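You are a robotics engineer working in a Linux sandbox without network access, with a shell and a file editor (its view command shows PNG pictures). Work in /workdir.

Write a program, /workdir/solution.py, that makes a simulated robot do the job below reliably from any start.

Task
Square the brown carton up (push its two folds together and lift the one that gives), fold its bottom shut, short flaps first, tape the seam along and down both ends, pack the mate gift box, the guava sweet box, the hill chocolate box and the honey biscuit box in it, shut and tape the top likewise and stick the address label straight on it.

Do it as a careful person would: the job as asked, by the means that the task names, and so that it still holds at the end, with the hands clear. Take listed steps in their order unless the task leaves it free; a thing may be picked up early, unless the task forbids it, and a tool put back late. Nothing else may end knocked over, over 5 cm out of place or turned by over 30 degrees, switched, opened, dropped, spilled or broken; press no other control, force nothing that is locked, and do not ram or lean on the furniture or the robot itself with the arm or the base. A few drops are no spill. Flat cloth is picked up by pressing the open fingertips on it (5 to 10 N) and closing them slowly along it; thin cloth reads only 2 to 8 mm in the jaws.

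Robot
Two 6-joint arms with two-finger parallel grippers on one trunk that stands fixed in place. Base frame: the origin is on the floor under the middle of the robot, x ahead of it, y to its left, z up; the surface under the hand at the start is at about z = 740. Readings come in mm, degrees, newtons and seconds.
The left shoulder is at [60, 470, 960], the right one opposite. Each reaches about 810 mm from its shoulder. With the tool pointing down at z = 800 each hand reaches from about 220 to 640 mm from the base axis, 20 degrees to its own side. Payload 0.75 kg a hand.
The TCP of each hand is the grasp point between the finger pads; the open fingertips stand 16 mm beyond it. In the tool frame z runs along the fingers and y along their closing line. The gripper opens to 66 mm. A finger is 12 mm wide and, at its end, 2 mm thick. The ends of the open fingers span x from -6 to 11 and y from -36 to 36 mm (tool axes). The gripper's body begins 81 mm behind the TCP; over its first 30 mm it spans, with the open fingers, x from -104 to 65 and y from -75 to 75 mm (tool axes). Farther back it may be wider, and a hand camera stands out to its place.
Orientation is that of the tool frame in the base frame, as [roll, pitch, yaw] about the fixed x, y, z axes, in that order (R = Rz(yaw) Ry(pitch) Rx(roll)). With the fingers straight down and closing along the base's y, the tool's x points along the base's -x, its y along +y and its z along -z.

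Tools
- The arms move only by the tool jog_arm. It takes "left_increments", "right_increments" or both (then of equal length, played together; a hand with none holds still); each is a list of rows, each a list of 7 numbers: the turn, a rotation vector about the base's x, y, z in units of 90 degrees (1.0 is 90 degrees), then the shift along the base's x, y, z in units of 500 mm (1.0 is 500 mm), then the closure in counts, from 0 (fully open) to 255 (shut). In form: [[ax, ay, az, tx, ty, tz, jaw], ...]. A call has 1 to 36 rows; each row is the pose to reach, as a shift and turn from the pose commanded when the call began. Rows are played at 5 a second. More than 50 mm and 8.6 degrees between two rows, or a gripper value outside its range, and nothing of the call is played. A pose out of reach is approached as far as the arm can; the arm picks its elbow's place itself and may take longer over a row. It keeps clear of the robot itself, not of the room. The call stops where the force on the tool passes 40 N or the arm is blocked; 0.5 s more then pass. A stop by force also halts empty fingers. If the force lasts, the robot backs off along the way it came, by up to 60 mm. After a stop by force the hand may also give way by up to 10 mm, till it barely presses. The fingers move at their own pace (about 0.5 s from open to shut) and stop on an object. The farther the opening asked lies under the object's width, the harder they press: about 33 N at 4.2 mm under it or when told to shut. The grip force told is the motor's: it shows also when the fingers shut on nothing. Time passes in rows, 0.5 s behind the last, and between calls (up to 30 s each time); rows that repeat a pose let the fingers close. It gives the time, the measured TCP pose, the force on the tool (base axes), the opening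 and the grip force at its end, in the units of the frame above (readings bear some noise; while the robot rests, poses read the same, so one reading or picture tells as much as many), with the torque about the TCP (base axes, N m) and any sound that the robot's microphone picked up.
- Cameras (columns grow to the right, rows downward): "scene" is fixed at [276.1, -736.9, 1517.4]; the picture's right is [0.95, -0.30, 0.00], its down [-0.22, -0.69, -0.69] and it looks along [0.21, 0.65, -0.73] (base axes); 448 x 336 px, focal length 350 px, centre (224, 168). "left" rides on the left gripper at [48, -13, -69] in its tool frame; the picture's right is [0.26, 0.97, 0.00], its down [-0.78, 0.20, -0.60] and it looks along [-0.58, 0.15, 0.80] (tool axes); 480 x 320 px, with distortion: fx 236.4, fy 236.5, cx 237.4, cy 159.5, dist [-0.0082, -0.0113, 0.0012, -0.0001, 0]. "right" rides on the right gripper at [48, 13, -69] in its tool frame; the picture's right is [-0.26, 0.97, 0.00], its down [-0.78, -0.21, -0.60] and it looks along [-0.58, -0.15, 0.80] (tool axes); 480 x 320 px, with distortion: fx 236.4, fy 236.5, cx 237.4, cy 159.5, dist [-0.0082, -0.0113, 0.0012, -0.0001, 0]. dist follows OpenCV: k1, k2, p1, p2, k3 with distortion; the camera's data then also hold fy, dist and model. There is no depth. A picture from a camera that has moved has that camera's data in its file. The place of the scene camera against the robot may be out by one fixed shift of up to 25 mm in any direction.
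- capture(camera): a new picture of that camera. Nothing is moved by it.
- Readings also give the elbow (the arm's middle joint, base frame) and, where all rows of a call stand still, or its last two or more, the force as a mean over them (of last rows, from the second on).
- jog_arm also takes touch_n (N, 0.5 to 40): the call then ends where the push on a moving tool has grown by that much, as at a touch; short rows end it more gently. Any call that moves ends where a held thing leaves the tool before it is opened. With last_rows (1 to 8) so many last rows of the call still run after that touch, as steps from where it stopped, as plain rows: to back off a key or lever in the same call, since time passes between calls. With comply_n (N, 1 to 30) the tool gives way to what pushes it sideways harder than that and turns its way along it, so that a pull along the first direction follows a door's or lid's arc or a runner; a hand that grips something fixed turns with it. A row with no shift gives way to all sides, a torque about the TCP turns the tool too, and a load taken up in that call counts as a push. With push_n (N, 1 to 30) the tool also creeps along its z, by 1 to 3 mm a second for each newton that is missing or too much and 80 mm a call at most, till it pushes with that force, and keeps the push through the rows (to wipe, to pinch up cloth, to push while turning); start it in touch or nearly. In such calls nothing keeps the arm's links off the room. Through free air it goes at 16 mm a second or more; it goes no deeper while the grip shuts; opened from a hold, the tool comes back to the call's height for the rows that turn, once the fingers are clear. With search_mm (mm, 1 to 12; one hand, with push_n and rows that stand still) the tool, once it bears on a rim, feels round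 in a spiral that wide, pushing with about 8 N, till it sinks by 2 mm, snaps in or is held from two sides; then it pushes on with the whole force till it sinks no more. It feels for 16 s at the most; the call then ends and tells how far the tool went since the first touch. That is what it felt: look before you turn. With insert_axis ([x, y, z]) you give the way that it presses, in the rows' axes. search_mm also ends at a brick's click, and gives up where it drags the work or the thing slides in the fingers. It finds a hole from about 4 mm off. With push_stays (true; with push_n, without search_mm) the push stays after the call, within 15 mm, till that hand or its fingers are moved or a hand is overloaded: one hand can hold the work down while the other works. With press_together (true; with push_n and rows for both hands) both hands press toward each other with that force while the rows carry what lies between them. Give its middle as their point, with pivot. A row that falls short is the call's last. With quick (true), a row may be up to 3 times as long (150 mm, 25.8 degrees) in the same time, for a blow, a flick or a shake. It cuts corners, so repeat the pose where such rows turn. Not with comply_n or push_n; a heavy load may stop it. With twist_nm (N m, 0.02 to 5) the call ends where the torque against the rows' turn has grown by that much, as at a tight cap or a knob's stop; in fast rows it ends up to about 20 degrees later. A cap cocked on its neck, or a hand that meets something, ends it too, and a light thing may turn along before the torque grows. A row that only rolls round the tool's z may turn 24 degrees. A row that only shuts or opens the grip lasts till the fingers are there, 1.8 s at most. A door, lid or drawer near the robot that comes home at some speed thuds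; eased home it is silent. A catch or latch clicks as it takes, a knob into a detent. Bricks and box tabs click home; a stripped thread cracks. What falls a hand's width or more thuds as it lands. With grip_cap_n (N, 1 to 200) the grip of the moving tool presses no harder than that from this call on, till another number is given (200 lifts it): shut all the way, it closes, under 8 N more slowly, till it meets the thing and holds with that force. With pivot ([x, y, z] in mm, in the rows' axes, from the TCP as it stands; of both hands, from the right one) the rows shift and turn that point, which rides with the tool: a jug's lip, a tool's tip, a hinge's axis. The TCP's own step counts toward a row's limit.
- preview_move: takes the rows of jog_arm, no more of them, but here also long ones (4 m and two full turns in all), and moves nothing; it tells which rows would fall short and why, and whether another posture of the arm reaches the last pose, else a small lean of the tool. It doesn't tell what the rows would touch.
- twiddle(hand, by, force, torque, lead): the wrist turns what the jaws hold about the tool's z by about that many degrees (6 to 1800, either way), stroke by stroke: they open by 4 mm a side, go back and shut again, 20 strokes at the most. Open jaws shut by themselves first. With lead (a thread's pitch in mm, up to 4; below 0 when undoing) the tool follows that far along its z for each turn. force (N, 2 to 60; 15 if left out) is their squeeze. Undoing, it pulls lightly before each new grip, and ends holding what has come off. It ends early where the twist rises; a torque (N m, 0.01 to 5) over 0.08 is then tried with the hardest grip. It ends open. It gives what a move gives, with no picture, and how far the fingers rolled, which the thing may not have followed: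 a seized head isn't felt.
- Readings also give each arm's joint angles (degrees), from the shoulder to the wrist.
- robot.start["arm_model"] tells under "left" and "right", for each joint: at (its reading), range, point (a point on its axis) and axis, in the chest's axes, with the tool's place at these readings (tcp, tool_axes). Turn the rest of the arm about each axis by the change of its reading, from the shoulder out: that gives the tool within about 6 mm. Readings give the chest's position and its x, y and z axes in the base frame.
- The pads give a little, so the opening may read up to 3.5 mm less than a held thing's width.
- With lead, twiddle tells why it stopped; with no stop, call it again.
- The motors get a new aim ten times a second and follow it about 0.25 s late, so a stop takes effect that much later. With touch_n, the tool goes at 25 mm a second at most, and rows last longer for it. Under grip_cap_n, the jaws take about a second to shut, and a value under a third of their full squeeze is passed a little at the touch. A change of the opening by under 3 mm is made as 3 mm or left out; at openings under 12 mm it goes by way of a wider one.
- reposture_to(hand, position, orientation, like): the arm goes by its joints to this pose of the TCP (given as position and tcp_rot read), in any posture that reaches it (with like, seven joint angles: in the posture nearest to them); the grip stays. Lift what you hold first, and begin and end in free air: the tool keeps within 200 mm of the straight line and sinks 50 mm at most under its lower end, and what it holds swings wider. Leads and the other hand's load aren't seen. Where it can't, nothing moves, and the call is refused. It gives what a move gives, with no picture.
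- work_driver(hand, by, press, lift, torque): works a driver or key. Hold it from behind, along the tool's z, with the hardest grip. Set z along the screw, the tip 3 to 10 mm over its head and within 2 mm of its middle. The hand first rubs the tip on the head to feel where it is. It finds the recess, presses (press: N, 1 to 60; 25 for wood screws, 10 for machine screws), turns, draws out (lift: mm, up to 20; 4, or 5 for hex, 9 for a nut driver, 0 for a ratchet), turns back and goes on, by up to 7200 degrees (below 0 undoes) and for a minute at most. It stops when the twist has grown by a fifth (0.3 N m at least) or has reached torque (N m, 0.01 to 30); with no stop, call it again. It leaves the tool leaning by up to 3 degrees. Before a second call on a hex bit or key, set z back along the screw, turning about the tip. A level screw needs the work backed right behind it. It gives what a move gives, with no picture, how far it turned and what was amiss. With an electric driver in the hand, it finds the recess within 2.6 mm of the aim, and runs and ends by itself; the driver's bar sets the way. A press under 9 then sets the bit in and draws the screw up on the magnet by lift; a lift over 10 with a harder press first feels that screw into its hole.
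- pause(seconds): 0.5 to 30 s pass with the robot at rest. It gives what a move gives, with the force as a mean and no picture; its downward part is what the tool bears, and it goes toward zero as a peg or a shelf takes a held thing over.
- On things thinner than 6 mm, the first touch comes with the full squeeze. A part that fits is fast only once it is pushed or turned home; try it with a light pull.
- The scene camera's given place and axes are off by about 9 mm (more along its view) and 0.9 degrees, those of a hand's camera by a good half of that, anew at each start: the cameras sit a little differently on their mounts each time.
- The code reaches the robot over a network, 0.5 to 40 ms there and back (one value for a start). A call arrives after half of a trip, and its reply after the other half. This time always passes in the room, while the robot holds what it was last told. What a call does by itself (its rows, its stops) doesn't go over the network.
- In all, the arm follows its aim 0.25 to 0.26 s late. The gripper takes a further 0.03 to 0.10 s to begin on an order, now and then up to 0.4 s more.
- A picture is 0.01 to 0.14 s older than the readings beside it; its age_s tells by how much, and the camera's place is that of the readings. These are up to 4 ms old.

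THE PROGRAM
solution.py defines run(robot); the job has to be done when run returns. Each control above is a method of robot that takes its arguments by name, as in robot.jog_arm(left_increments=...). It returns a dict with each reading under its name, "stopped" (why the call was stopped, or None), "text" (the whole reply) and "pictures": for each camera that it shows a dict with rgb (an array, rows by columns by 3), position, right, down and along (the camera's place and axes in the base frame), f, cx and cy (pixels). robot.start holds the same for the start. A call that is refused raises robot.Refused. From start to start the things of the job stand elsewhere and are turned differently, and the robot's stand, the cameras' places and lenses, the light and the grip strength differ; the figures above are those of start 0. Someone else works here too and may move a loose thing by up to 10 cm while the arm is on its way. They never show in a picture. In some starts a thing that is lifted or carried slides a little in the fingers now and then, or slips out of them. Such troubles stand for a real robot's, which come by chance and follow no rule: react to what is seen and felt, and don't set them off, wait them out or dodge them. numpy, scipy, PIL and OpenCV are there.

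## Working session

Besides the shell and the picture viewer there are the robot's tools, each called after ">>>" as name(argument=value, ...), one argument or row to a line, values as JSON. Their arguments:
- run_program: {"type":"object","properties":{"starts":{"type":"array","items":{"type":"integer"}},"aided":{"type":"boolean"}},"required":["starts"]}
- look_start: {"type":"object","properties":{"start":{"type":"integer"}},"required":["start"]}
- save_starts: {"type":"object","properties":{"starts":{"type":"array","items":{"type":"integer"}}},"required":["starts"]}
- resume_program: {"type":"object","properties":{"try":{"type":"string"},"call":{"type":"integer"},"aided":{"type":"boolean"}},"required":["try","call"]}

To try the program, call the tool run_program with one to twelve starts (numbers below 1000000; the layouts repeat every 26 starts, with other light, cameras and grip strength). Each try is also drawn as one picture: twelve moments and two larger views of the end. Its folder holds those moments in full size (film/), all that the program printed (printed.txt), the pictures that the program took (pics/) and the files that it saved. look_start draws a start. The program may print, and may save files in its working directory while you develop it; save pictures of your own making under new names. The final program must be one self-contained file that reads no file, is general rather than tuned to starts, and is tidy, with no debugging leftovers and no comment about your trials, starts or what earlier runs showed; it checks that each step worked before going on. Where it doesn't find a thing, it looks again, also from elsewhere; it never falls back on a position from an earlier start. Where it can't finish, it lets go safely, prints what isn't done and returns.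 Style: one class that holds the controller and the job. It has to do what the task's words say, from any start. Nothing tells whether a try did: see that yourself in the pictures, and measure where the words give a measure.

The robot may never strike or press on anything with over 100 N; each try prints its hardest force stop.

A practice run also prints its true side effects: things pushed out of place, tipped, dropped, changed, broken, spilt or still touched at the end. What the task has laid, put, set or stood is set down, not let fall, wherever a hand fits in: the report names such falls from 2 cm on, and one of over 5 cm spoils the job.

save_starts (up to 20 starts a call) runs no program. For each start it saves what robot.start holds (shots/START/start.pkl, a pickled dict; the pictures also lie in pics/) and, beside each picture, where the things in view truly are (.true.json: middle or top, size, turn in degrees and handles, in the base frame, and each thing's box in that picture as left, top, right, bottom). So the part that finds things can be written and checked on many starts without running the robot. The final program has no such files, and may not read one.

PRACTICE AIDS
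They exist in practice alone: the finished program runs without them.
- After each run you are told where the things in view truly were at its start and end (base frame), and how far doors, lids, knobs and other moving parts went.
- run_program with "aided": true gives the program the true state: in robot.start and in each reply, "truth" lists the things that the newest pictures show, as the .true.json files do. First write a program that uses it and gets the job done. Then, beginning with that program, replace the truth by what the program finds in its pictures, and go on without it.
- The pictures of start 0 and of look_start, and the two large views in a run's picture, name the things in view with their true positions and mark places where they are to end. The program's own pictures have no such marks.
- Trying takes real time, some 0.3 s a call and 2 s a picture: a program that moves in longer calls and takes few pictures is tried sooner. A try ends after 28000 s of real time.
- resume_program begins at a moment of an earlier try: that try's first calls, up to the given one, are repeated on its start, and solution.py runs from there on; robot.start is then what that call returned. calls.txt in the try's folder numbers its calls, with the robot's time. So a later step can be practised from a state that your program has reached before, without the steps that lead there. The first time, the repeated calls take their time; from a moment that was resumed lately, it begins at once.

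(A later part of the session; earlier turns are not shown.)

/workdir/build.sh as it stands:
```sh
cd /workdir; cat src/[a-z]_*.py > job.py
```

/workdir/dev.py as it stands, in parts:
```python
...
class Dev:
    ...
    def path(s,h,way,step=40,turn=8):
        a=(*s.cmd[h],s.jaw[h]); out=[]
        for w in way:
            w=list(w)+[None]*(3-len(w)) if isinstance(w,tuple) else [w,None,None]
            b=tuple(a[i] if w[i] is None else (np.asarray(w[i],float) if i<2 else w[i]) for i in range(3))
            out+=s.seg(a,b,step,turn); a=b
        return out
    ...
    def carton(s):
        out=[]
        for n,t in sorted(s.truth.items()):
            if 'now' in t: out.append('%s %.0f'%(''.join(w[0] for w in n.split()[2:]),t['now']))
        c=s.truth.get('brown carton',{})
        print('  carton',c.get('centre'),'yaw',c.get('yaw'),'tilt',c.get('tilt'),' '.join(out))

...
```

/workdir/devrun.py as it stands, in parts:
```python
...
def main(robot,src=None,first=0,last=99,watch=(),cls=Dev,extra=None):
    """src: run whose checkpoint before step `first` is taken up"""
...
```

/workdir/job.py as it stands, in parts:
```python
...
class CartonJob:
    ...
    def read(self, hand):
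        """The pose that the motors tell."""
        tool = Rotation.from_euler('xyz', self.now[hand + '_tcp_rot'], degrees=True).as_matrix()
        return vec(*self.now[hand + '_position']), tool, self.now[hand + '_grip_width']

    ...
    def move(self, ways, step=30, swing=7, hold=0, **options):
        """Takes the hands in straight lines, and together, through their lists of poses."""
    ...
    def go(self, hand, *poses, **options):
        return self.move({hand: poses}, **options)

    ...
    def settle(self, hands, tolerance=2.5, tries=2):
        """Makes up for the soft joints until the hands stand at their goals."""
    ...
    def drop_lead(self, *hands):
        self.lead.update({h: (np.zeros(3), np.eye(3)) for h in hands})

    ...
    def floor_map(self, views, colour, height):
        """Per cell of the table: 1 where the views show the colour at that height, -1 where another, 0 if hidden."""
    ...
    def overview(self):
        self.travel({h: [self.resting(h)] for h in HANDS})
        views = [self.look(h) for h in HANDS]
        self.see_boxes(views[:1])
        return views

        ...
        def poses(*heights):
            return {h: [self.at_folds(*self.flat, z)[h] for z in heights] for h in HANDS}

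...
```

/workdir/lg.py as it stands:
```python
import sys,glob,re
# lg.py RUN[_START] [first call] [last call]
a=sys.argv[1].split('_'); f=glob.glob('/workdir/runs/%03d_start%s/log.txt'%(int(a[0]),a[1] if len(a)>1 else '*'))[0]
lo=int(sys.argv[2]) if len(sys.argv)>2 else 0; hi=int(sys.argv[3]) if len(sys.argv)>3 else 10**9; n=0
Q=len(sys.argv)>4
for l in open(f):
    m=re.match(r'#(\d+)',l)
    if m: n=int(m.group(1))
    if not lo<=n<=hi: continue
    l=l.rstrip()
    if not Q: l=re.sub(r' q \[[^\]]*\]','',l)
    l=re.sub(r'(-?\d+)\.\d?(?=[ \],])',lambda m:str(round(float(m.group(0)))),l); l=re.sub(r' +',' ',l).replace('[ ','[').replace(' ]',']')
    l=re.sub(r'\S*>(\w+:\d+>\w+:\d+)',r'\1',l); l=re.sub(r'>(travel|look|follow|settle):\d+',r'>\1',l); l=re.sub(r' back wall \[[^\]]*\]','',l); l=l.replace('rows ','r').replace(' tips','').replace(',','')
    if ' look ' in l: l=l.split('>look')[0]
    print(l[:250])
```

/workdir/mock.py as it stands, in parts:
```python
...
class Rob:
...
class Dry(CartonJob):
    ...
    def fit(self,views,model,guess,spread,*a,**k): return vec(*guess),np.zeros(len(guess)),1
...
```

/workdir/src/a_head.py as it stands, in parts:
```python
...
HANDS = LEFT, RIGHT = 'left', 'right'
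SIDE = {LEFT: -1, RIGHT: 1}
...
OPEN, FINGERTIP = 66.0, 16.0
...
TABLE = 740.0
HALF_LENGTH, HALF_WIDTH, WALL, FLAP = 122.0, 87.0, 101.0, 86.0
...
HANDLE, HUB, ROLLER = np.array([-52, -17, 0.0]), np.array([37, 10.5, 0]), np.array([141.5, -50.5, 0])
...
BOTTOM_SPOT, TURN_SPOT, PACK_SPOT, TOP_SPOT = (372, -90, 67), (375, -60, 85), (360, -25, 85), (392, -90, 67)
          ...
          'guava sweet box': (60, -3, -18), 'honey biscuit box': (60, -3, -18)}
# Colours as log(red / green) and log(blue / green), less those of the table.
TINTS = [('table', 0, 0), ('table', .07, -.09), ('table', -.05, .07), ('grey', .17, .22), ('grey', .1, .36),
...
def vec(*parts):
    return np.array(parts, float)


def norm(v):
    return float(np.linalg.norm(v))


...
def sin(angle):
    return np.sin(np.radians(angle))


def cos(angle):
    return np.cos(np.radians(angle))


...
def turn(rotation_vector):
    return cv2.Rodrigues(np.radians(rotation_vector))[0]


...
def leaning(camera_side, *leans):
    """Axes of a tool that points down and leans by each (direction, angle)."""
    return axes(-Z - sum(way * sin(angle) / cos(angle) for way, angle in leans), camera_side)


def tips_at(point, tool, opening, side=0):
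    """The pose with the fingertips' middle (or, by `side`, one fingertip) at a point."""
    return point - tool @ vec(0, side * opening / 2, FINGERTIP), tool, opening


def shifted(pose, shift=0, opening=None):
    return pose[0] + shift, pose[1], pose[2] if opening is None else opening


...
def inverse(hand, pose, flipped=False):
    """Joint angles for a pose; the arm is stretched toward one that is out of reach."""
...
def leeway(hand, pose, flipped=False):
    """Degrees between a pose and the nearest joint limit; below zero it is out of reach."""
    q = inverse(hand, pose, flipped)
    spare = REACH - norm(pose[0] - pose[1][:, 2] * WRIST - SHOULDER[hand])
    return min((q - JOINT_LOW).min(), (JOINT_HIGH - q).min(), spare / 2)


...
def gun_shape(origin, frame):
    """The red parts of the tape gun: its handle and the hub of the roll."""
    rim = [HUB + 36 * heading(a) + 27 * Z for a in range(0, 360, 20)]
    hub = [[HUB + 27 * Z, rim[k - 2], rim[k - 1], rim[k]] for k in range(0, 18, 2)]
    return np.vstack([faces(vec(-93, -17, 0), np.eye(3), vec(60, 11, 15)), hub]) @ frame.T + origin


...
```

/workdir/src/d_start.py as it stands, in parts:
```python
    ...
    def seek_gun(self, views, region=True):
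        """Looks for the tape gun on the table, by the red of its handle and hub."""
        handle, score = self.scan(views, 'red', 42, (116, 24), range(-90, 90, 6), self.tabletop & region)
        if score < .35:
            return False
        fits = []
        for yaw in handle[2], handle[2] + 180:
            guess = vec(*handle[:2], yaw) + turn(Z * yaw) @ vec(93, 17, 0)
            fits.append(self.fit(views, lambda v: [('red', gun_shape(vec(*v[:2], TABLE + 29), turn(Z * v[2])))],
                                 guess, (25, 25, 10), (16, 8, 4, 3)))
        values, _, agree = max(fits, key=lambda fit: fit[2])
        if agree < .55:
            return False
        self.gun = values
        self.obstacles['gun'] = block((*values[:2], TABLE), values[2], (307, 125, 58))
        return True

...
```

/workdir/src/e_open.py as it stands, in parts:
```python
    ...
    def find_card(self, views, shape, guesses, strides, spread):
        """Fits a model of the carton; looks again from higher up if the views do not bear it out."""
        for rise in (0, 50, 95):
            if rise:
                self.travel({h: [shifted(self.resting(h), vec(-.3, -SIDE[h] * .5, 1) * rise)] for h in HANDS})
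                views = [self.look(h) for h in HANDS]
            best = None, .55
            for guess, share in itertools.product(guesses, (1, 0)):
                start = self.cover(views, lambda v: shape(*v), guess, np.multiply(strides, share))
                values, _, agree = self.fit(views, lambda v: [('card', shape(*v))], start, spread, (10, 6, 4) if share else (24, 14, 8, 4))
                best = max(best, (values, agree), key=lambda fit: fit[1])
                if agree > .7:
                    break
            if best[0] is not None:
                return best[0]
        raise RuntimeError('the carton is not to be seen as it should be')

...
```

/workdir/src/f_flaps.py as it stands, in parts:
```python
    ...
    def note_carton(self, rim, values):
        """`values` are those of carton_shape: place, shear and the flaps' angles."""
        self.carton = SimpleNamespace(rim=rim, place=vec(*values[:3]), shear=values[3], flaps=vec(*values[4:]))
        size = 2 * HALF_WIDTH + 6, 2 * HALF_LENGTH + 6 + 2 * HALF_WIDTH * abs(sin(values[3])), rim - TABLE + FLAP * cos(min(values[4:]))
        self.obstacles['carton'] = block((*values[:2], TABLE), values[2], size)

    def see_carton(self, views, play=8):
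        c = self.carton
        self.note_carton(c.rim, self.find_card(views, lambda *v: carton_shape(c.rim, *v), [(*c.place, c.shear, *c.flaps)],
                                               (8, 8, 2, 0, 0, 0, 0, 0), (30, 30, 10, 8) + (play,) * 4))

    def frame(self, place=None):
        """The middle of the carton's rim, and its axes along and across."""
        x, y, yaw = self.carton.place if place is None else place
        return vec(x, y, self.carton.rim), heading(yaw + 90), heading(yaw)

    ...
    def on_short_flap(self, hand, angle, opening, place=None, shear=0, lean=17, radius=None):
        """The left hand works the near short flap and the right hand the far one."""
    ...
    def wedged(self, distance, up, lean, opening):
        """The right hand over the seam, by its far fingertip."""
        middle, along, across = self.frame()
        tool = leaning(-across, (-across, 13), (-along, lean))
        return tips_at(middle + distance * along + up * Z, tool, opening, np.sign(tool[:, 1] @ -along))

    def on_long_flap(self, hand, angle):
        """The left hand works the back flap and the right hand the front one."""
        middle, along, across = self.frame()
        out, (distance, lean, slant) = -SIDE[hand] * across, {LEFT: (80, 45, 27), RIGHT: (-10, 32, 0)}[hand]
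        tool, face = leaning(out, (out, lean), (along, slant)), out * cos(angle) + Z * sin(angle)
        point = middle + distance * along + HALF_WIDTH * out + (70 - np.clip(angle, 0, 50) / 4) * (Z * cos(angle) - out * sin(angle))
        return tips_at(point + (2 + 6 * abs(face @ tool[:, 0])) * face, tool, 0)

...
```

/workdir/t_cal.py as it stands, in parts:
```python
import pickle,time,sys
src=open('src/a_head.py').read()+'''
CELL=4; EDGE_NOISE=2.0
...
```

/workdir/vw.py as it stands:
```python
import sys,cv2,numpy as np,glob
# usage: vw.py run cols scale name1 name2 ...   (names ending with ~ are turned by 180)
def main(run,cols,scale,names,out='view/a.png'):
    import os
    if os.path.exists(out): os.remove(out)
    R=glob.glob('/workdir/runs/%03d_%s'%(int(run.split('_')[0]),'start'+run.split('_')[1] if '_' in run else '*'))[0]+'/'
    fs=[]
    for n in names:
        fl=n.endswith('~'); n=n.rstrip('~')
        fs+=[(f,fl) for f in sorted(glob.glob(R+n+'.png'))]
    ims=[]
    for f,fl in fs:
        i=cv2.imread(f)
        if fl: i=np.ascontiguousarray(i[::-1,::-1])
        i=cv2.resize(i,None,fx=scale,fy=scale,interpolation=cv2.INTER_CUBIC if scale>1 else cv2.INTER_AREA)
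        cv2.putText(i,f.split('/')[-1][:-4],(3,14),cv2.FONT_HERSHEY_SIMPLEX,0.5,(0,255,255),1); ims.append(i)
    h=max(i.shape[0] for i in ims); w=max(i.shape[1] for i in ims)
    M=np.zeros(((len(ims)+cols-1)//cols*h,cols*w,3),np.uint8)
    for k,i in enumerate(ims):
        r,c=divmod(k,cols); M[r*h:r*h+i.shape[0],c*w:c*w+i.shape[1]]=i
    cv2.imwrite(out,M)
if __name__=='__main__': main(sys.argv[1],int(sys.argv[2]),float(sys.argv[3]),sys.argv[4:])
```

```bash
cd /workdir; python3 - <<'E'
p='src/f_flaps.py'; s=open(p).read()
i=s.index("    def on_long_flap(")
s=s[:i]+'''    def on_long_flap(self, hand, *way):
        """Shut fingertips through (inward, up, lean) from a long flap's fold; the left hand works the back flap."""
        middle, along, across = self.frame()
        out, (distance, slant) = -SIDE[hand] * across, {LEFT: (90, 27), RIGHT: (-10, 0)}[hand]
        return [tips_at(middle + distance * along + (HALF_WIDTH - inward) * out + up * Z, leaning(out, (out, lean), (along, slant)), 0)
                for inward, up, lean in way]

    def trap_short_flaps(self):
        """Holds both short flaps down with the outsides of the right fingers until the back flap lies over them."""
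        self.drop_lead(*HANDS)
        wedge = (-62, -14, 38, 20), (-48, -16, 26, 24), (-34, -21, 16, 40), (-28, -27, 7, OPEN)
        self.move({LEFT: [self.on_short_flap(LEFT, 104, 0, radius=r) for r in (50, 46, 46, 46)],
                   RIGHT: [self.wedged(*a) for a in wedge]}, step=12)
        self.settle([RIGHT], tries=1)
        self.go(LEFT, shifted(self.on_short_flap(LEFT, 80, 0, radius=46), 40 * Z + 25 * self.frame()[1]),
                *self.on_long_flap(LEFT, (45, 125, 45), LONG_FOLD[0]), swing=8)
        self.go(LEFT, *self.on_long_flap(LEFT, *LONG_FOLD[1:6]), step=10)
        self.go(RIGHT, self.wedged(-20, -27, 3, 40), self.wedged(-10, 60, 0, 20), *self.on_long_flap(RIGHT, (45, 125, 35)))

    def fold_long_flaps(self):
        self.move({LEFT: self.on_long_flap(LEFT, *LONG_FOLD[6:]),
                   RIGHT: self.on_long_flap(RIGHT, (30, 125, 52), (20, 120, 68), LONG_FOLD[0])}, step=12)
        self.go(RIGHT, *self.on_long_flap(RIGHT, *LONG_FOLD[1:]), step=10, hold=1)
        self.move({h: self.on_long_flap(h, (54, 28, 45), (40, 52, 45), (0, 95, 45)) for h in HANDS}, step=20)
        self.note_carton(self.carton.rim, (*self.carton.place, 0, 88, 88, 50, 50))
        self.see_carton(self.overview())
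'''
open(p,'w').write(s)
p='src/a_head.py'; s=open(p).read()
s=s.replace("# Colours as log","""# The fingertips' way over a long flap as (inward, up, lean). It begins by pressing on the flap's edge,
# since a push on its face would slide the carton.
LONG_FOLD = ((14, 115, 83), (14, 82, 83), (32, 80, 83), (50, 71, 80), (62, 58, 70), (62, 45, 60),
             (58, 25, 50), (57, 8, 45), (56, -3, 45))
# Colours as log""")
open(p,'w').write(s)
E
sh build.sh; python3 mock.py 0 | grep -v _gun
cat > /tmp/q.py <<'E'
import sys; sys.path.insert(0,'/workdir')
from mock import *
r=Rob(0); j=Dry(r)
for rim,spot in ((927,BOTTOM_SPOT),(844,TOP_SPOT)):
    j.note_carton(rim,(*spot,0,0,0,0,0))
    for h in HANDS:
        for a,p in zip(LONG_FOLD,j.on_long_flap(h,*LONG_FOLD)): print(rim,h,a,inverse(h,p),round(leeway(h,p)))
E
python3 /tmp/q.py
```

```text
start 0
    [(270, 315, 75, True), (326, 167, 131, True), (375, 255, 120, True), (497, 194, -89, True)]
    flat [381. -15. -90.] 2
   trap_short_flaps:1186 hands 0 left part [ -4.  78. -74.] right part [ -22.   78. -105.] left at [285. -66. 941.]
   t 395 calls 205 pics 48 findthi 8+1; makeroo 20+1; placepla 0+0; squareup 35+2; standup 19+0; foldfla 14+0; trapfla 11+0; foldfla 10+0; tapebot 61+1; turnove 20+1; packbox 66+2; foldfla 13+0; trapfla 11+0; foldfla 10+0; tapetop 60+1; stickon 36+0
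927 left (14, 115, 83) [  38.   20.  101.   93.   71. -147.] 28
927 left (14, 82, 83) [  38.   23.  103.   95.   71. -153.] 22
927 left (32, 80, 83) [  40.   24.  101.   97.   69. -153.] 22
927 left (50, 71, 80) [  43.   24.  101.   96.   64. -152.] 23
927 left (62, 58, 70) [  47.   21.  102.   90.   51. -145.] 30
927 left (62, 45, 60) [  50.   18.  102.   80.   40. -135.] 40
927 left (58, 25, 50) [  54.   17.  102.   65.   31. -120.] 53
927 left (57, 8, 45) [  56.   17.  102.   56.   27. -111.] 53
927 left (56, -3, 45) [  56.   18.  103.   59.   26. -115.] 52
927 right (14, 115, 83) [  28.   -9.  140.  124.   49. -141.] 34
927 right (14, 82, 83) [  28.   -3.  143.  129.   53. -149.] 26
927 right (32, 80, 83) [  31.   -1.  140.  132.   52. -151.] 24
927 right (50, 71, 80) [  33.    1.  137.  132.   47. -150.] 25
927 right (62, 58, 70) [  36.    1.  131.  120.   34. -137.] 38
927 right (62, 45, 60) [  37.   -0.  127.   97.   26. -114.] 51
927 right (58, 25, 50) [ 39.   1. 123.  67.  23. -84.] 55
927 right (57, 8, 45) [ 40.   3. 121.  54.  23. -72.] 57
927 right (56, -3, 45) [ 40.   4. 122.  59.  22. -77.] 56
844 left (14, 115, 83) [  36.   32.  100.   96.   73. -159.] 16
844 left (14, 82, 83) [  36.   36.  100.   97.   73. -163.] 12
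844 left (32, 80, 83) [  39.   37.   99.   99.   72. -163.] 12
844 left (50, 71, 80) [  41.   36.   99.  100.   67. -163.] 12
844 left (62, 58, 70) [  45.   32.  101.   98.   53. -159.] 16
844 left (62, 45, 60) [  48.   29.  103.   92.   41. -153.] 22
844 left (58, 25, 50) [  52.   28.  104.   84.   30. -144.] 31
844 left (57, 8, 45) [  53.   28.  103.   79.   24. -139.] 36
844 left (56, -3, 45) [  53.   30.  104.   83.   24. -143.] 32
844 right (14, 115, 83) [  26.    9.  141.  132.   62. -158.] 17
844 right (14, 82, 83) [  26.   17.  142.  135.   67. -165.] 10
844 right (32, 80, 83) [  29.   18.  139.  137.   65. -164.] 11
844 right (50, 71, 80) [  31.   19.  135.  138.   60. -163.] 12
844 right (62, 58, 70) [  33.   17.  131.  133.   45. -156.] 19
844 right (62, 45, 60) [  35.   15.  128.  121.   33. -143.] 32
844 right (58, 25, 50) [  37.   15.  124.  102.   23. -123.] 52
844 right (57, 8, 45) [  38.   17.  122.   90.   20. -111.] 53
844 right (56, -3, 45) [  38.   18.  123.   95.   20. -117.] 52
```

>>> resume_program(
  try="079_start0",
  call=101,
  aided=true,
)

```text
start 0: the program ran to its end; ended at 173 s after 40 calls; force stops 0; side effects: none; picture: runs/083_start0/film.png
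truly, at the start (base frame, mm): brown carton middle [420.0, -165.0, 742.0], turned -90.0 degrees; mate gift box middle [330.0, 25.0, 760.0], turned 0.0 degrees; brown carton inside top [375.0, -165.0, 828.0], turned -90.0 degrees; guava sweet box middle [326.0, 167.0, 757.0], turned 131.0 degrees; hill chocolate box middle [481.0, 93.0, 753.0], turned -162.0 degrees; honey biscuit box middle [497.0, 194.0, 760.0], turned -89.0 degrees; address label middle [590.0, 80.0, 815.0], turned -90.0 degrees; brown carton left bottom flap middle [330.0, -130.0, 749.0], turned to 0.0 degrees (shut 90.0, open 0.0); brown carton front bottom flap middle [326.0, -165.0, 742.0], turned to 0.0 degrees (shut 90.0, open 0.0); brown carton left wall middle [420.0, -130.0, 749.0], turned to 2.0 degrees (shut 90.0, open 0.0); label feeder middle [616.0, 80.0, 777.0], turned -90.0 degrees; brown carton back bottom flap middle [326.0, -335.0, 752.0], turned to 0.0 degrees (shut 90.0, open 0.0); brown carton left top flap middle [510.0, -130.0, 749.0], turned to 0.0 degrees (shut 90.0, open 0.0); brown carton front top flap middle [514.0, -165.0, 742.0], turned to 0.0 degrees (shut 90.0, open 0.0); brown carton back wall middle [420.0, -335.0, 752.0], turned to 178.0 degrees (shut 90.0, open 0.0); brown carton right bottom flap middle [330.0, -370.0, 745.0], turned to -0.0 degrees (shut 90.0, open 0.0)
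truly, at the end (base frame, mm): brown carton middle [421.0, 16.0, 876.0], turned 150.0 degrees; mate gift box middle [621.0, 207.0, 760.0], turned -180.0 degrees; honey biscuit box middle [497.0, 194.0, 760.0], turned -89.0 degrees; address label middle [590.0, 80.0, 815.0], turned -90.0 degrees; red tape gun middle [444.0, -606.0, 769.0], turned 10.0 degrees; brown carton front bottom flap middle [405.0, -12.0, 956.0], turned to 48.4 degrees (shut 90.0, open 0.0); brown carton right bottom flap middle [309.0, -20.0, 926.0], turned to 86.7 degrees (shut 90.0, open 0.0); brown carton right wall middle [272.0, 2.0, 876.0], turned to 89.4 degrees (shut 90.0, open 0.0); brown carton back bottom flap middle [346.0, -112.0, 962.0], turned to 35.8 degrees (shut 90.0, open 0.0); brown carton left bottom flap middle [446.0, -98.0, 925.0], turned to 87.6 degrees (shut 90.0, open 0.0); brown carton right top flap middle [272.0, 2.0, 787.0], turned to -0.0 degrees (shut 90.0, open 0.0); brown carton front top flap middle [421.0, 15.0, 783.0], turned to 1.7 degrees (shut 90.0, open 0.0); brown carton back wall middle [333.0, -134.0, 876.0], turned to 90.6 degrees (shut 90.0, open 0.0); brown carton left wall middle [483.0, -119.0, 876.0], turned to 89.4 degrees (shut 90.0, open 0.0)
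truly, parts that move: brown carton left bottom flap turns from 90 (shut) to 0 (open) degrees: 0 at the start, -0.3 to 103 on the way, 87.6 at the end; brown carton front bottom flap turns from 90 (shut) to 0 (open) degrees: 0 at the start, -4 to 90.3 on the way, 48.4 at the end; brown carton left wall turns from 90 (shut) to 0 (open) degrees: 2 at the start, 2 to 90.4 on the way, 89.4 at the end; brown carton back bottom flap turns from 90 (shut) to 0 (open) degrees: 0 at the start, -3.2 to 73.5 on the way, 35.8 at the end; brown carton left top flap turns from 90 (shut) to 0 (open) degrees: 0 at the start, 0 to 0 on the way, -0 at the end; brown carton front top flap turns from 90 (shut) to 0 (open) degrees: 0 at the start, 0 to 14 on the way, 1.7 at the end; brown carton back wall turns from 90 (shut) to 0 (open) degrees: 178 at the start, 89.6 to 178 on the way, 90.6 at the end; brown carton right bottom flap turns from 90 (shut) to 0 (open) degrees: -0 at the start, -0.4 to 102.9 on the way, 86.7 at the end
== step 5 fold the short bottom flaps: call 101, sim 119, wall 0
== step 6 trap the short bottom flaps: call 114, sim 134, wall 47
== step 7 fold the long bottom flaps: call 122, sim 144, wall 82
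== step 8 tape the bottom: call 131, sim 154, wall 113
FAILED at call 141 Traceback (most recent call last):
  File "/workdir/devrun.py", line 60, in main
    check(k); say('== step %d %s: call %d, sim %.0f, wall %.0f'%(k,steps[k][0],link.n,j.now['time_s'],time.time()-t0)); steps[k][1]()
                                                                                                                        ~~~~~~~~~~~^^
  File "/workdir/job.py", line 1271, in tape
    self.take_gun()
    ~~~~~~~~~~~~~^^
  File "/workdir/job.py", line 1243, in take_gun
    raise RuntimeError('the tape gun is not to be gripped')
RuntimeError: the tape gun is not to be gripped
```

```bash
cd /workdir; python3 lg.py 083 114 220
```

```text
#114 t134 fold_short_flaps:1166>follow r2 | l [325 -74 922] lag [-13 -4 1] F [3 -1 5] w 20 | r [411 -114 921] lag [11 -10 1] F [-12 -4 2] w 19.5
 T front [414 -10 876] 156 90 bbf -2 btf -1 bw 92 fbf -2 ftf 3 lbf 103 ltf -0 lw 88 rbf 103 rtf -0 rw 88
== step 6 trap the short bottom flaps: call 114 sim 134 wall 47
#115 t136 trap_short_flaps:1186 r9 | l [301 -70 918] lag [-5 -1 -4] F [3 -7 1] w 0 | r [369 -88 905] lag [-1 0 -1] F [6 5 1] w 65.5
 P116 front [410 -8 876] 157 90 bbf -2 btf 0 bw 92 fbf -2 ftf 1 lbf 103 ltf -0 lw 88 rbf 102 rtf -0 rw 88
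#117 t139 trap_short_flaps:1189 r13 | l [318 13 1038] lag [-1 -1 4] F [-4 3 1] w 0.0
 P118 front [410 -8 876] 157 90 bbf -1 btf 0 bw 92 fbf -2 ftf 1 lbf 102 ltf -0 lw 88 rbf 101 rtf -0 rw 88
#119 t142 trap_short_flaps:1191 r12 | l [296 -39 1000] lag [3 6 -27] F [2 -5 10] w 0.0
 P120 front [409 -6 878] 157 90 bbf -2 btf -0 bw 92 fbf 40 ftf 2 lbf 103 ltf -0 lw 88 rbf 101 rtf -0 rw 88
#121 t144 trap_short_flaps:1192 r8 | r [366 -133 1049] lag [-1 0 3] F [6 5 1] w 0.0
 P122 front [410 -4 878] 155 90 bbf -1 btf -1 bw 92 fbf 44 ftf 6 lbf 88 ltf -0 lw 88 rbf 85 rtf -0 rw 88
== step 7 fold the long bottom flaps: call 122 sim 144 wall 82
#123 t146 fold_long_flaps:1195 r9 | l [302 -32 936] lag [0 6 -12] F [2 -4 9] w 0 | r [352 -162 1039] lag [1 0 3] F [1 1 4] w 0.0
 P124 front [422 19 872] 154 83 bbf -1 btf -1 bw 92 fbf 88 ftf 14 lbf 90 ltf -0 lw 88 rbf 93 rtf -0 rw 88
#125 t151 fold_long_flaps:1197 r19 | r [375 -116 947] lag [-6 -6 -23] F [-2 -3 18] w 0.0
 P126 front [423 13 876] 153 90 bbf 74 btf -2 bw 92 fbf 90 ftf 6 lbf 90 ltf -0 lw 88 rbf 90 rtf -0 rw 88
#127 t153 fold_long_flaps:1198 r7 | l [323 26 1017] lag [0 0 5] F [1 -1 -4] w 0 | r [348 -174 1019] lag [0 0 3] F [4 3 -1] w 0.0
 P128 front [421 16 876] 150 90 bbf 36 btf -1 bw 91 fbf 48 ftf 2 lbf 88 ltf -0 lw 89 rbf 87 rtf -0 rw 89
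#129 t154 overview:921>travel r6 | l [326 188 1115] lag [1 0 2] F [1 -2 -3] w 66 | r [327 -336 1111] lag [1 1 1] F [-5 0 -3] w 66.0
 T front [421 16 876] 150 90 bbf 36 btf -1 bw 91 fbf 48 ftf 2 lbf 88 ltf -0 lw 89 rbf 87 rtf -0 rw 89
#130 look left overview:922
#131 look right overview:922
 fit see_boxes:730>seek_box:716 [497 196 740 91] -> [497 200 741 91] sd [1 0 1 1] agree 1.00
 fit see_boxes:730>seek_box:716 [375 255 740 120] -> [375 255 740 120] sd [20 20 2 10] agree 0.00
 fit see_boxes:730>seek_box:716 [615 210 740 0] -> [621 214 740 1] sd [2 1 2 1] agree 0.95
 fit see_boxes:730>seek_box:716 [300 165 740 90] -> [300 165 740 90] sd [20 20 2 10] agree 0.00
 fit see_carton:1125>find_card:935 [340 -58 83 0 88 88 50 50] -> [376 -57 60 0 88 88 47 36] sd [1 1 0 1 8 8 1 1] agree 0.60
 fit see_carton:1125>find_card:935 [372 -90 67 0 88 88 50 50] -> [378 -58 60 -1 88 88 47 36] sd [1 1 0 0 8 8 1 1] agree 0.62
== step 8 tape the bottom: call 131 sim 154 wall 113
#132 t159 take_gun:1226>travel r16 | r [407 -630 894] lag [0 -1 2] F [1 -1 2] w 66.0
 T front [421 16 876] 150 90 bbf 36 bw 91 fbf 48 ftf 2 lbf 88 lw 89 rbf 87 rtf -0 rw 89
#133 look right take_gun:1227
 fit take_gun:1227>seek_gun:758 [451 -600 12] -> [442 -606 10] sd [0 0 0] agree 0.83
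 fit take_gun:1227>seek_gun:758 [277 -672 192] -> [266 -671 190] sd [1 1 0] agree 0.84
#134 t162 take_gun:1226>travel r14 | r [306 -648 896] lag [-1 1 0] F [-5 2 -1] w 66.0
 T front [421 16 876] 150 90 bbf 36 bw 91 fbf 48 ftf 2 lbf 88 lw 89 rbf 87 rtf -0 rw 89
#135 look right take_gun:1227
 fit take_gun:1227>seek_gun:758 [447 -604 12] -> [444 -607 10] sd [1 1 0] agree 0.86
 fit take_gun:1227>seek_gun:758 [273 -676 192] -> [269 -673 190] sd [1 1 0] agree 0.68
#136 t166 take_gun:1226>travel r14 | r [405 -631 894] lag [0 0 2] F [4 -3 -2] w 66.0
 T front [421 16 876] 150 90 bbf 36 bw 91 fbf 48 ftf 2 lbf 88 lw 89 rbf 87 rtf -0 rw 89
#137 look right take_gun:1227
 fit take_gun:1227>seek_gun:758 [451 -600 12] -> [443 -606 10] sd [0 0 0] agree 0.82
 fit take_gun:1227>seek_gun:758 [277 -672 192] -> [266 -671 190] sd [1 1 0] agree 0.83
#138 t169 take_gun:1226>travel r14 | r [306 -646 895] lag [-1 0 1] F [-5 2 0] w 66.0
 T front [421 16 876] 150 90 bbf 36 bw 91 fbf 48 ftf 2 lbf 88 lw 89 rbf 87 rtf -0 rw 89
#139 look right take_gun:1227
 fit take_gun:1227>seek_gun:758 [447 -604 12] -> [444 -607 10] sd [1 1 0] agree 0.85
 fit take_gun:1227>seek_gun:758 [273 -676 192] -> [269 -673 190] sd [1 1 0] agree 0.67
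#140 t173 take_gun:1226>travel r14 | r [405 -631 894] lag [0 0 2] F [5 -3 -2] w 66.0
 T front [421 16 876] 150 90 bbf 36 bw 91 fbf 48 ftf 2 lbf 88 lw 89 rbf 87 rtf -0 rw 89
#141 look right take_gun:1227
 fit take_gun:1227>seek_gun:758 [451 -600 12] -> [442 -606 10] sd [0 0 0] agree 0.82
 fit take_gun:1227>seek_gun:758 [277 -672 192] -> [266 -671 190] sd [1 1 0] agree 0.83
FAILED at call 141 Traceback (most recent call last):
 File "/workdir/devrun.py" line 60 in main
 check(k); say('== step %d %s: call %d sim %.0f wall %.0f'%(ksteps[k][0]link.nj.now['time_s']time.time()-t0)); steps[k][1]()
 ~~~~~~~~~~~^^
 File "/workdir/job.py" line 1271 in tape
 self.take_gun()
 ~~~~~~~~~~~~~^^
 File "/workdir/job.py" line 1243 in take_gun
 raise RuntimeError('the tape gun is not to be gripped')
RuntimeError: the tape gun is not to be gripped
```

```bash
cd /workdir; python3 - <<'E'
p='src/f_flaps.py'; s=open(p).read()
i=s.index("    def on_long_flap(")
s=s[:i]+'''    def on_long_flap(self, hand, *way):
        """The side of the shut fingers on a long flap's edge, through (angle, press).

        A push on the flap's face would slide the carton. The left hand works the back flap."""
        middle, along, across = self.frame()
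        out, (distance, slant), poses = -SIDE[hand] * across, {LEFT: (95, 27), RIGHT: (-10, 0)}[hand], []
        for angle, press in way:
            tool = leaning(out, (out, np.interp(angle, (20, 90), (83, 55))), (along, slant))
            edge = middle + distance * along + (HALF_WIDTH + 1 - FLAP * sin(angle)) * out + FLAP * cos(angle) * Z
            poses.append((edge - press * Z - tool @ vec(12, 0, 1), tool, 0))
        return poses

    def trap_short_flaps(self):
        """Holds both short flaps down with the outsides of the right fingers until the back flap lies over them."""
        self.drop_lead(*HANDS)
        wedge = (-62, -14, 38, 20), (-48, -16, 26, 24), (-34, -21, 16, 40), (-28, -27, 7, OPEN)
        self.move({LEFT: [self.on_short_flap(LEFT, 104, 0, radius=r) for r in (50, 46, 46, 46)],
                   RIGHT: [self.wedged(*a) for a in wedge]}, step=12)
        self.settle([RIGHT], tries=1)
        self.go(LEFT, shifted(self.on_short_flap(LEFT, 80, 0, radius=46), 40 * Z + 25 * self.frame()[1]),
                *self.on_long_flap(LEFT, (50, -75), (0, -22)), swing=8)
        self.go(LEFT, *self.on_long_flap(LEFT, (0, 22), (15, 22), (30, 20), (45, 17), (57, 15)), step=10)
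        self.go(RIGHT, self.wedged(-20, -27, 3, 40), self.wedged(-10, 70, 0, 20), *self.on_long_flap(RIGHT, (45, -70), (0, -22)), swing=8)

    def fold_long_flaps(self):
        down, up = ((70, 14), (82, 14), (92, 18), (92, 18)), ((72, 0), (52, -8), (45, -45))
        self.move({LEFT: self.on_long_flap(LEFT, *down, *up),
                   RIGHT: self.on_long_flap(RIGHT, (0, -10), (0, 5), (0, 22), (10, 22), (20, 22), (30, 20), (45, 17))}, step=12)
        self.go(RIGHT, *self.on_long_flap(RIGHT, (57, 15), *down, *up), step=12)
        self.note_carton(self.carton.rim, (*self.carton.place, 0, 88, 88, 50, 50))
        self.see_carton(self.overview())
'''
open(p,'w').write(s)
p='src/a_head.py'; s=open(p).read()
i=s.index("# The fingertips' way over a long flap"); k=s.index("# Colours as log")
s=s[:i]+s[k:]
open(p,'w').write(s)
p='src/d_start.py'; s=open(p).read()
i=s.index("        fits = []\n        for yaw in handle[2]"); k=s.index("        if agree < .55:\n            return False\n        self.gun")
s=s[:i]+'''        chart = self.floor_map(views, 'red', 56)

        def hub_seen(place):
            hub = place + turn(Z * place[2]) @ HUB
            return chart[np.linalg.norm(self.cells[..., :2] - hub[:2], axis=2) < 34].sum()

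        guess = max((vec(*handle[:2], yaw) + turn(Z * yaw) @ vec(93, 17, 0) for yaw in (handle[2], handle[2] + 180)), key=hub_seen)
        values, _, agree = self.fit(views, lambda v: [('red', gun_shape(vec(*v[:2], TABLE + 29), turn(Z * v[2])))],
                                    guess, (25, 25, 10), (16, 8, 4, 3))
'''+s[k:]
open(p,'w').write(s)
E
sh build.sh; python3 mock.py 0 | grep -v _gun; python3 vw.py 083 2 1 f133 f135 f130 f131
```

```text
start 0
    [(270, 315, 75, True), (326, 167, 131, True), (375, 255, 120, True), (497, 194, -89, True)]
    flat [381. -15. -90.] 2
   trap_short_flaps:1190 hands 0 left part [ -4.  78. -74.] right part [ -22.   78. -105.] left at [285. -66. 941.]
   trap_short_flaps:1195 hands 0 left part [16. 14. -8.] right part [-28.  63. -40.] left at [306. -44. 904.]
   t 402 calls 203 pics 48 findthi 8+1; makeroo 20+1; placepla 0+0; squareup 35+2; standup 19+0; foldfla 14+0; trapfla 13+0; foldfla 12+0; tapebot 61+1; turnove 20+1; packbox 66+2; foldfla 13+0; trapfla 13+0; foldfla 12+0; tapetop 60+1; stickon 36+0
```

View /workdir/view/a.png

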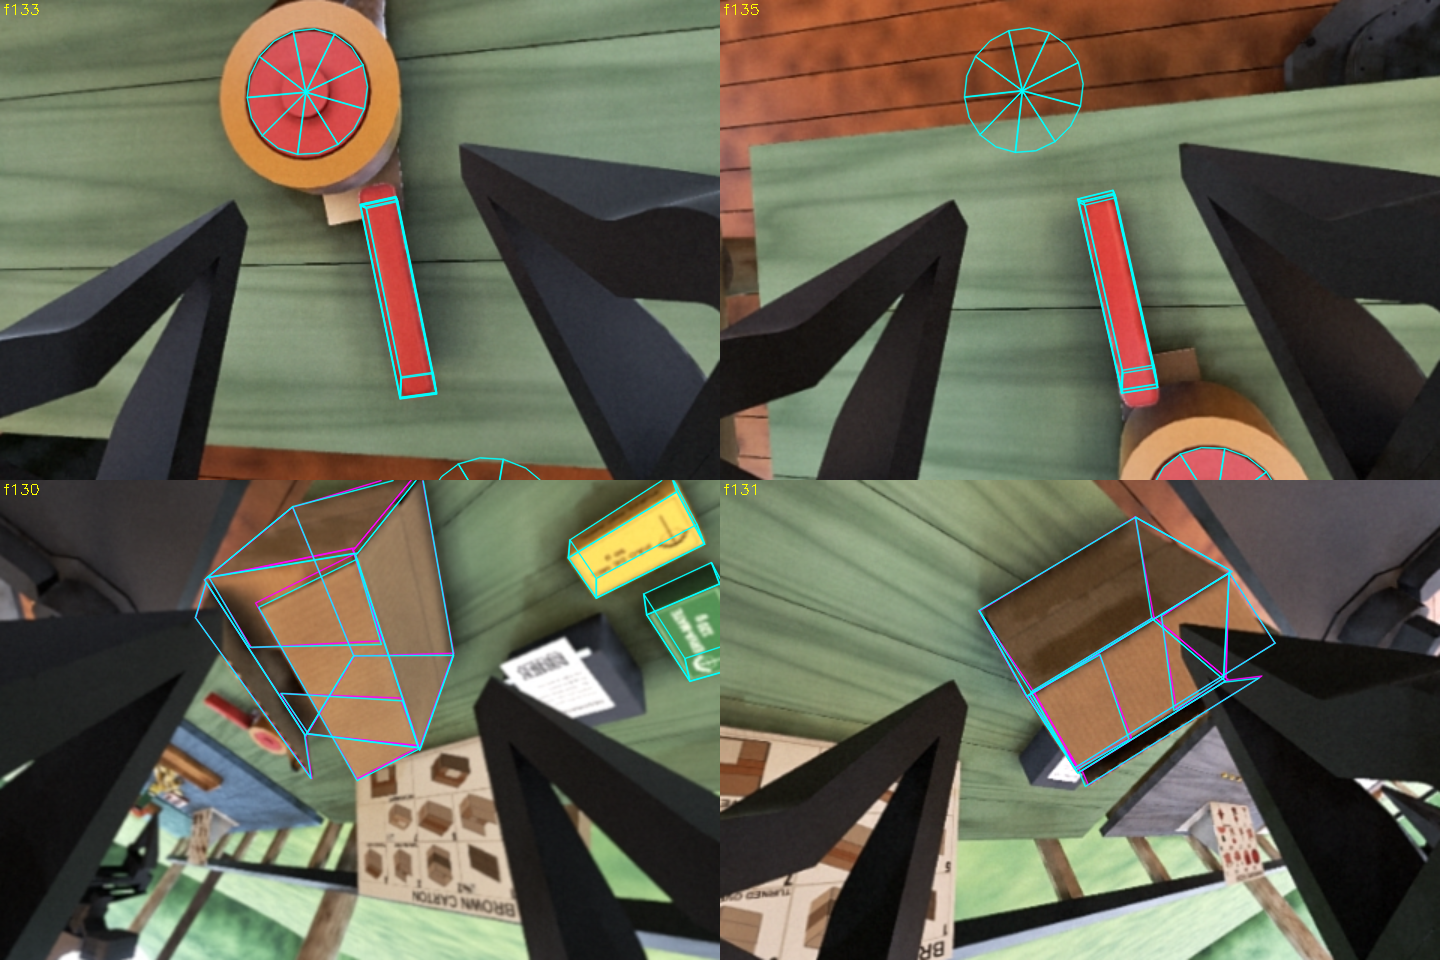

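```bash
cd /workdir; sed -i "s/chart = self.floor_map(views, 'red', 56)/chart = self.floor_map(views, 'red', 56) * self.tabletop/" src/d_start.py; sed -i "s/best = None, .55/best = None, .5/" src/e_open.py; sh build.sh
cat > solution.py <<'E'
import sys; sys.path.insert(0,'/workdir')
from devrun import *
def run(robot): main(robot,src=79,first=5,last=10,watch=(r'tape:\d+$',r'turn_over:\d+$'))
E
```

```text
(no output)
```

>>> resume_program(
  try="079_start0",
  call=101,
  aided=true,
)

```text
start 0: the program ran to its end; ended at 258 s after 97 calls; force stops 3, the hardest at 47 N; side effects: parcel mate is still touched; picture: runs/084_start0/film.png
truly, at the start (base frame, mm): brown carton middle [420.0, -165.0, 742.0], turned -90.0 degrees; mate gift box middle [330.0, 25.0, 760.0], turned 0.0 degrees; brown carton inside top [375.0, -165.0, 828.0], turned -90.0 degrees; guava sweet box middle [326.0, 167.0, 757.0], turned 131.0 degrees; hill chocolate box middle [481.0, 93.0, 753.0], turned -162.0 degrees; honey biscuit box middle [497.0, 194.0, 760.0], turned -89.0 degrees; address label middle [590.0, 80.0, 815.0], turned -90.0 degrees; brown carton left bottom flap middle [330.0, -130.0, 749.0], turned to 0.0 degrees (shut 90.0, open 0.0); brown carton front bottom flap middle [326.0, -165.0, 742.0], turned to 0.0 degrees (shut 90.0, open 0.0); brown carton left wall middle [420.0, -130.0, 749.0], turned to 2.0 degrees (shut 90.0, open 0.0); label feeder middle [616.0, 80.0, 777.0], turned -90.0 degrees; brown carton back bottom flap middle [326.0, -335.0, 752.0], turned to 0.0 degrees (shut 90.0, open 0.0); brown carton left top flap middle [510.0, -130.0, 749.0], turned to 0.0 degrees (shut 90.0, open 0.0); brown carton front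 top flap middle [514.0, -165.0, 742.0], turned to 0.0 degrees (shut 90.0, open 0.0); brown carton back wall middle [420.0, -335.0, 752.0], turned to 178.0 degrees (shut 90.0, open 0.0); brown carton right bottom flap middle [330.0, -370.0, 745.0], turned to -0.0 degrees (shut 90.0, open 0.0)
truly, at the end (base frame, mm): mate gift box middle [621.0, 206.0, 760.0], turned -180.0 degrees; brown carton inside top [460.0, -66.0, 921.0], turned 170.0 degrees; guava sweet box middle [300.0, 163.0, 757.0], turned 90.0 degrees; hill chocolate box middle [376.0, 255.0, 753.0], turned -60.0 degrees; honey biscuit box middle [497.0, 194.0, 760.0], turned -89.0 degrees; address label middle [590.0, 80.0, 815.0], turned -90.0 degrees; label feeder middle [616.0, 80.0, 777.0], turned -90.0 degrees; brown carton left top flap middle [577.0, -88.0, 787.0], turned to 0.0 degrees (shut 90.0, open 0.0); brown carton front bottom flap middle [468.0, -24.0, 928.0], turned to 89.2 degrees (shut 90.0, open 0.0); brown carton back bottom flap middle [446.0, -108.0, 927.0], turned to 90.0 degrees (shut 90.0, open 0.0); brown carton back wall middle [438.0, -151.0, 876.0], turned to 92.3 degrees (shut 90.0, open 0.0); brown carton left bottom flap middle [535.0, -78.0, 923.0], turned to 89.7 degrees (shut 90.0, open 0.0); brown carton right bottom flap middle [379.0, -53.0, 923.0], turned to 89.7 degrees (shut 90.0, open 0.0); brown carton right top flap middle [337.0, -44.0, 787.0], turned to -0.0 degrees (shut 90.0, open 0.0); brown carton right wall middle [337.0, -44.0, 876.0], turned to 87.7 degrees (shut 90.0, open 0.0); brown carton back top flap middle [439.0, -150.0, 783.0], turned to 0.5 degrees (shut 90.0, open 0.0)
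truly, parts that move: brown carton left bottom flap turns from 90 (shut) to 0 (open) degrees: 0 at the start, -0.1 to 102.8 on the way, 89.7 at the end; brown carton front bottom flap turns from 90 (shut) to 0 (open) degrees: 0 at the start, -2.6 to 90.1 on the way, 89.2 at the end; brown carton left wall turns from 90 (shut) to 0 (open) degrees: 2 at the start, 2 to 91.4 on the way, 87.7 at the end; brown carton back bottom flap turns from 90 (shut) to 0 (open) degrees: 0 at the start, -2.3 to 90.3 on the way, 90 at the end; brown carton left top flap turns from 90 (shut) to 0 (open) degrees: 0 at the start, 0 to 0 on the way, 0 at the end; brown carton front top flap turns from 90 (shut) to 0 (open) degrees: 0 at the start, -1.2 to 2.9 on the way, 0.4 at the end; brown carton back wall turns from 90 (shut) to 0 (open) degrees: 178 at the start, 88.6 to 178 on the way, 92.3 at the end; brown carton right bottom flap turns from 90 (shut) to 0 (open) degrees: -0 at the start, -0.5 to 103.3 on the way, 89.7 at the end
== step 5 fold the short bottom flaps: call 101, sim 119, wall 0
== step 6 trap the short bottom flaps: call 114, sim 134, wall 63
== step 7 fold the long bottom flaps: call 118, sim 147, wall 118
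== step 8 tape the bottom: call 123, sim 159, wall 161
== step 9 turn it over: call 176, sim 229, wall 447
== step 10 pack the boxes: call 192, sim 251, wall 531
FAILED at call 198       ~~~^^^^^^^^^^^^^^^^^^^^^^^^^^^^^^^^^^^^^^^
  File "/workdir/job.py", line 1361, in <genexpr>
    if not any(self.pack_box(name) for _ in range(6)):
               ~~~~~~~~~~~~~^^^^^^
  File "/workdir/job.py", line 1350, in pack_box
    if not self.carried(LEFT, name, self.travel({LEFT: [raised(self.goal[LEFT]), self.in_carton(name, 1, over, tilt)]}, step=55, swing=14)):
                                    ~~~~~~~~~~~^^^^^^^^^^^^^^^^^^^^^^^^^^^^^^^^^^^^^^^^^^^^^^^^^^^^^^^^^^^^^^^^^^^^^^^^^^^^^^^^^^^^^^^^^^^
  File "/workdir/job.py", line 461, in travel
    raise RuntimeError(f'the {hand} hand does not reach {pose[0].round()}')
RuntimeError: the left hand does not reach [501. -70. 986.]
```

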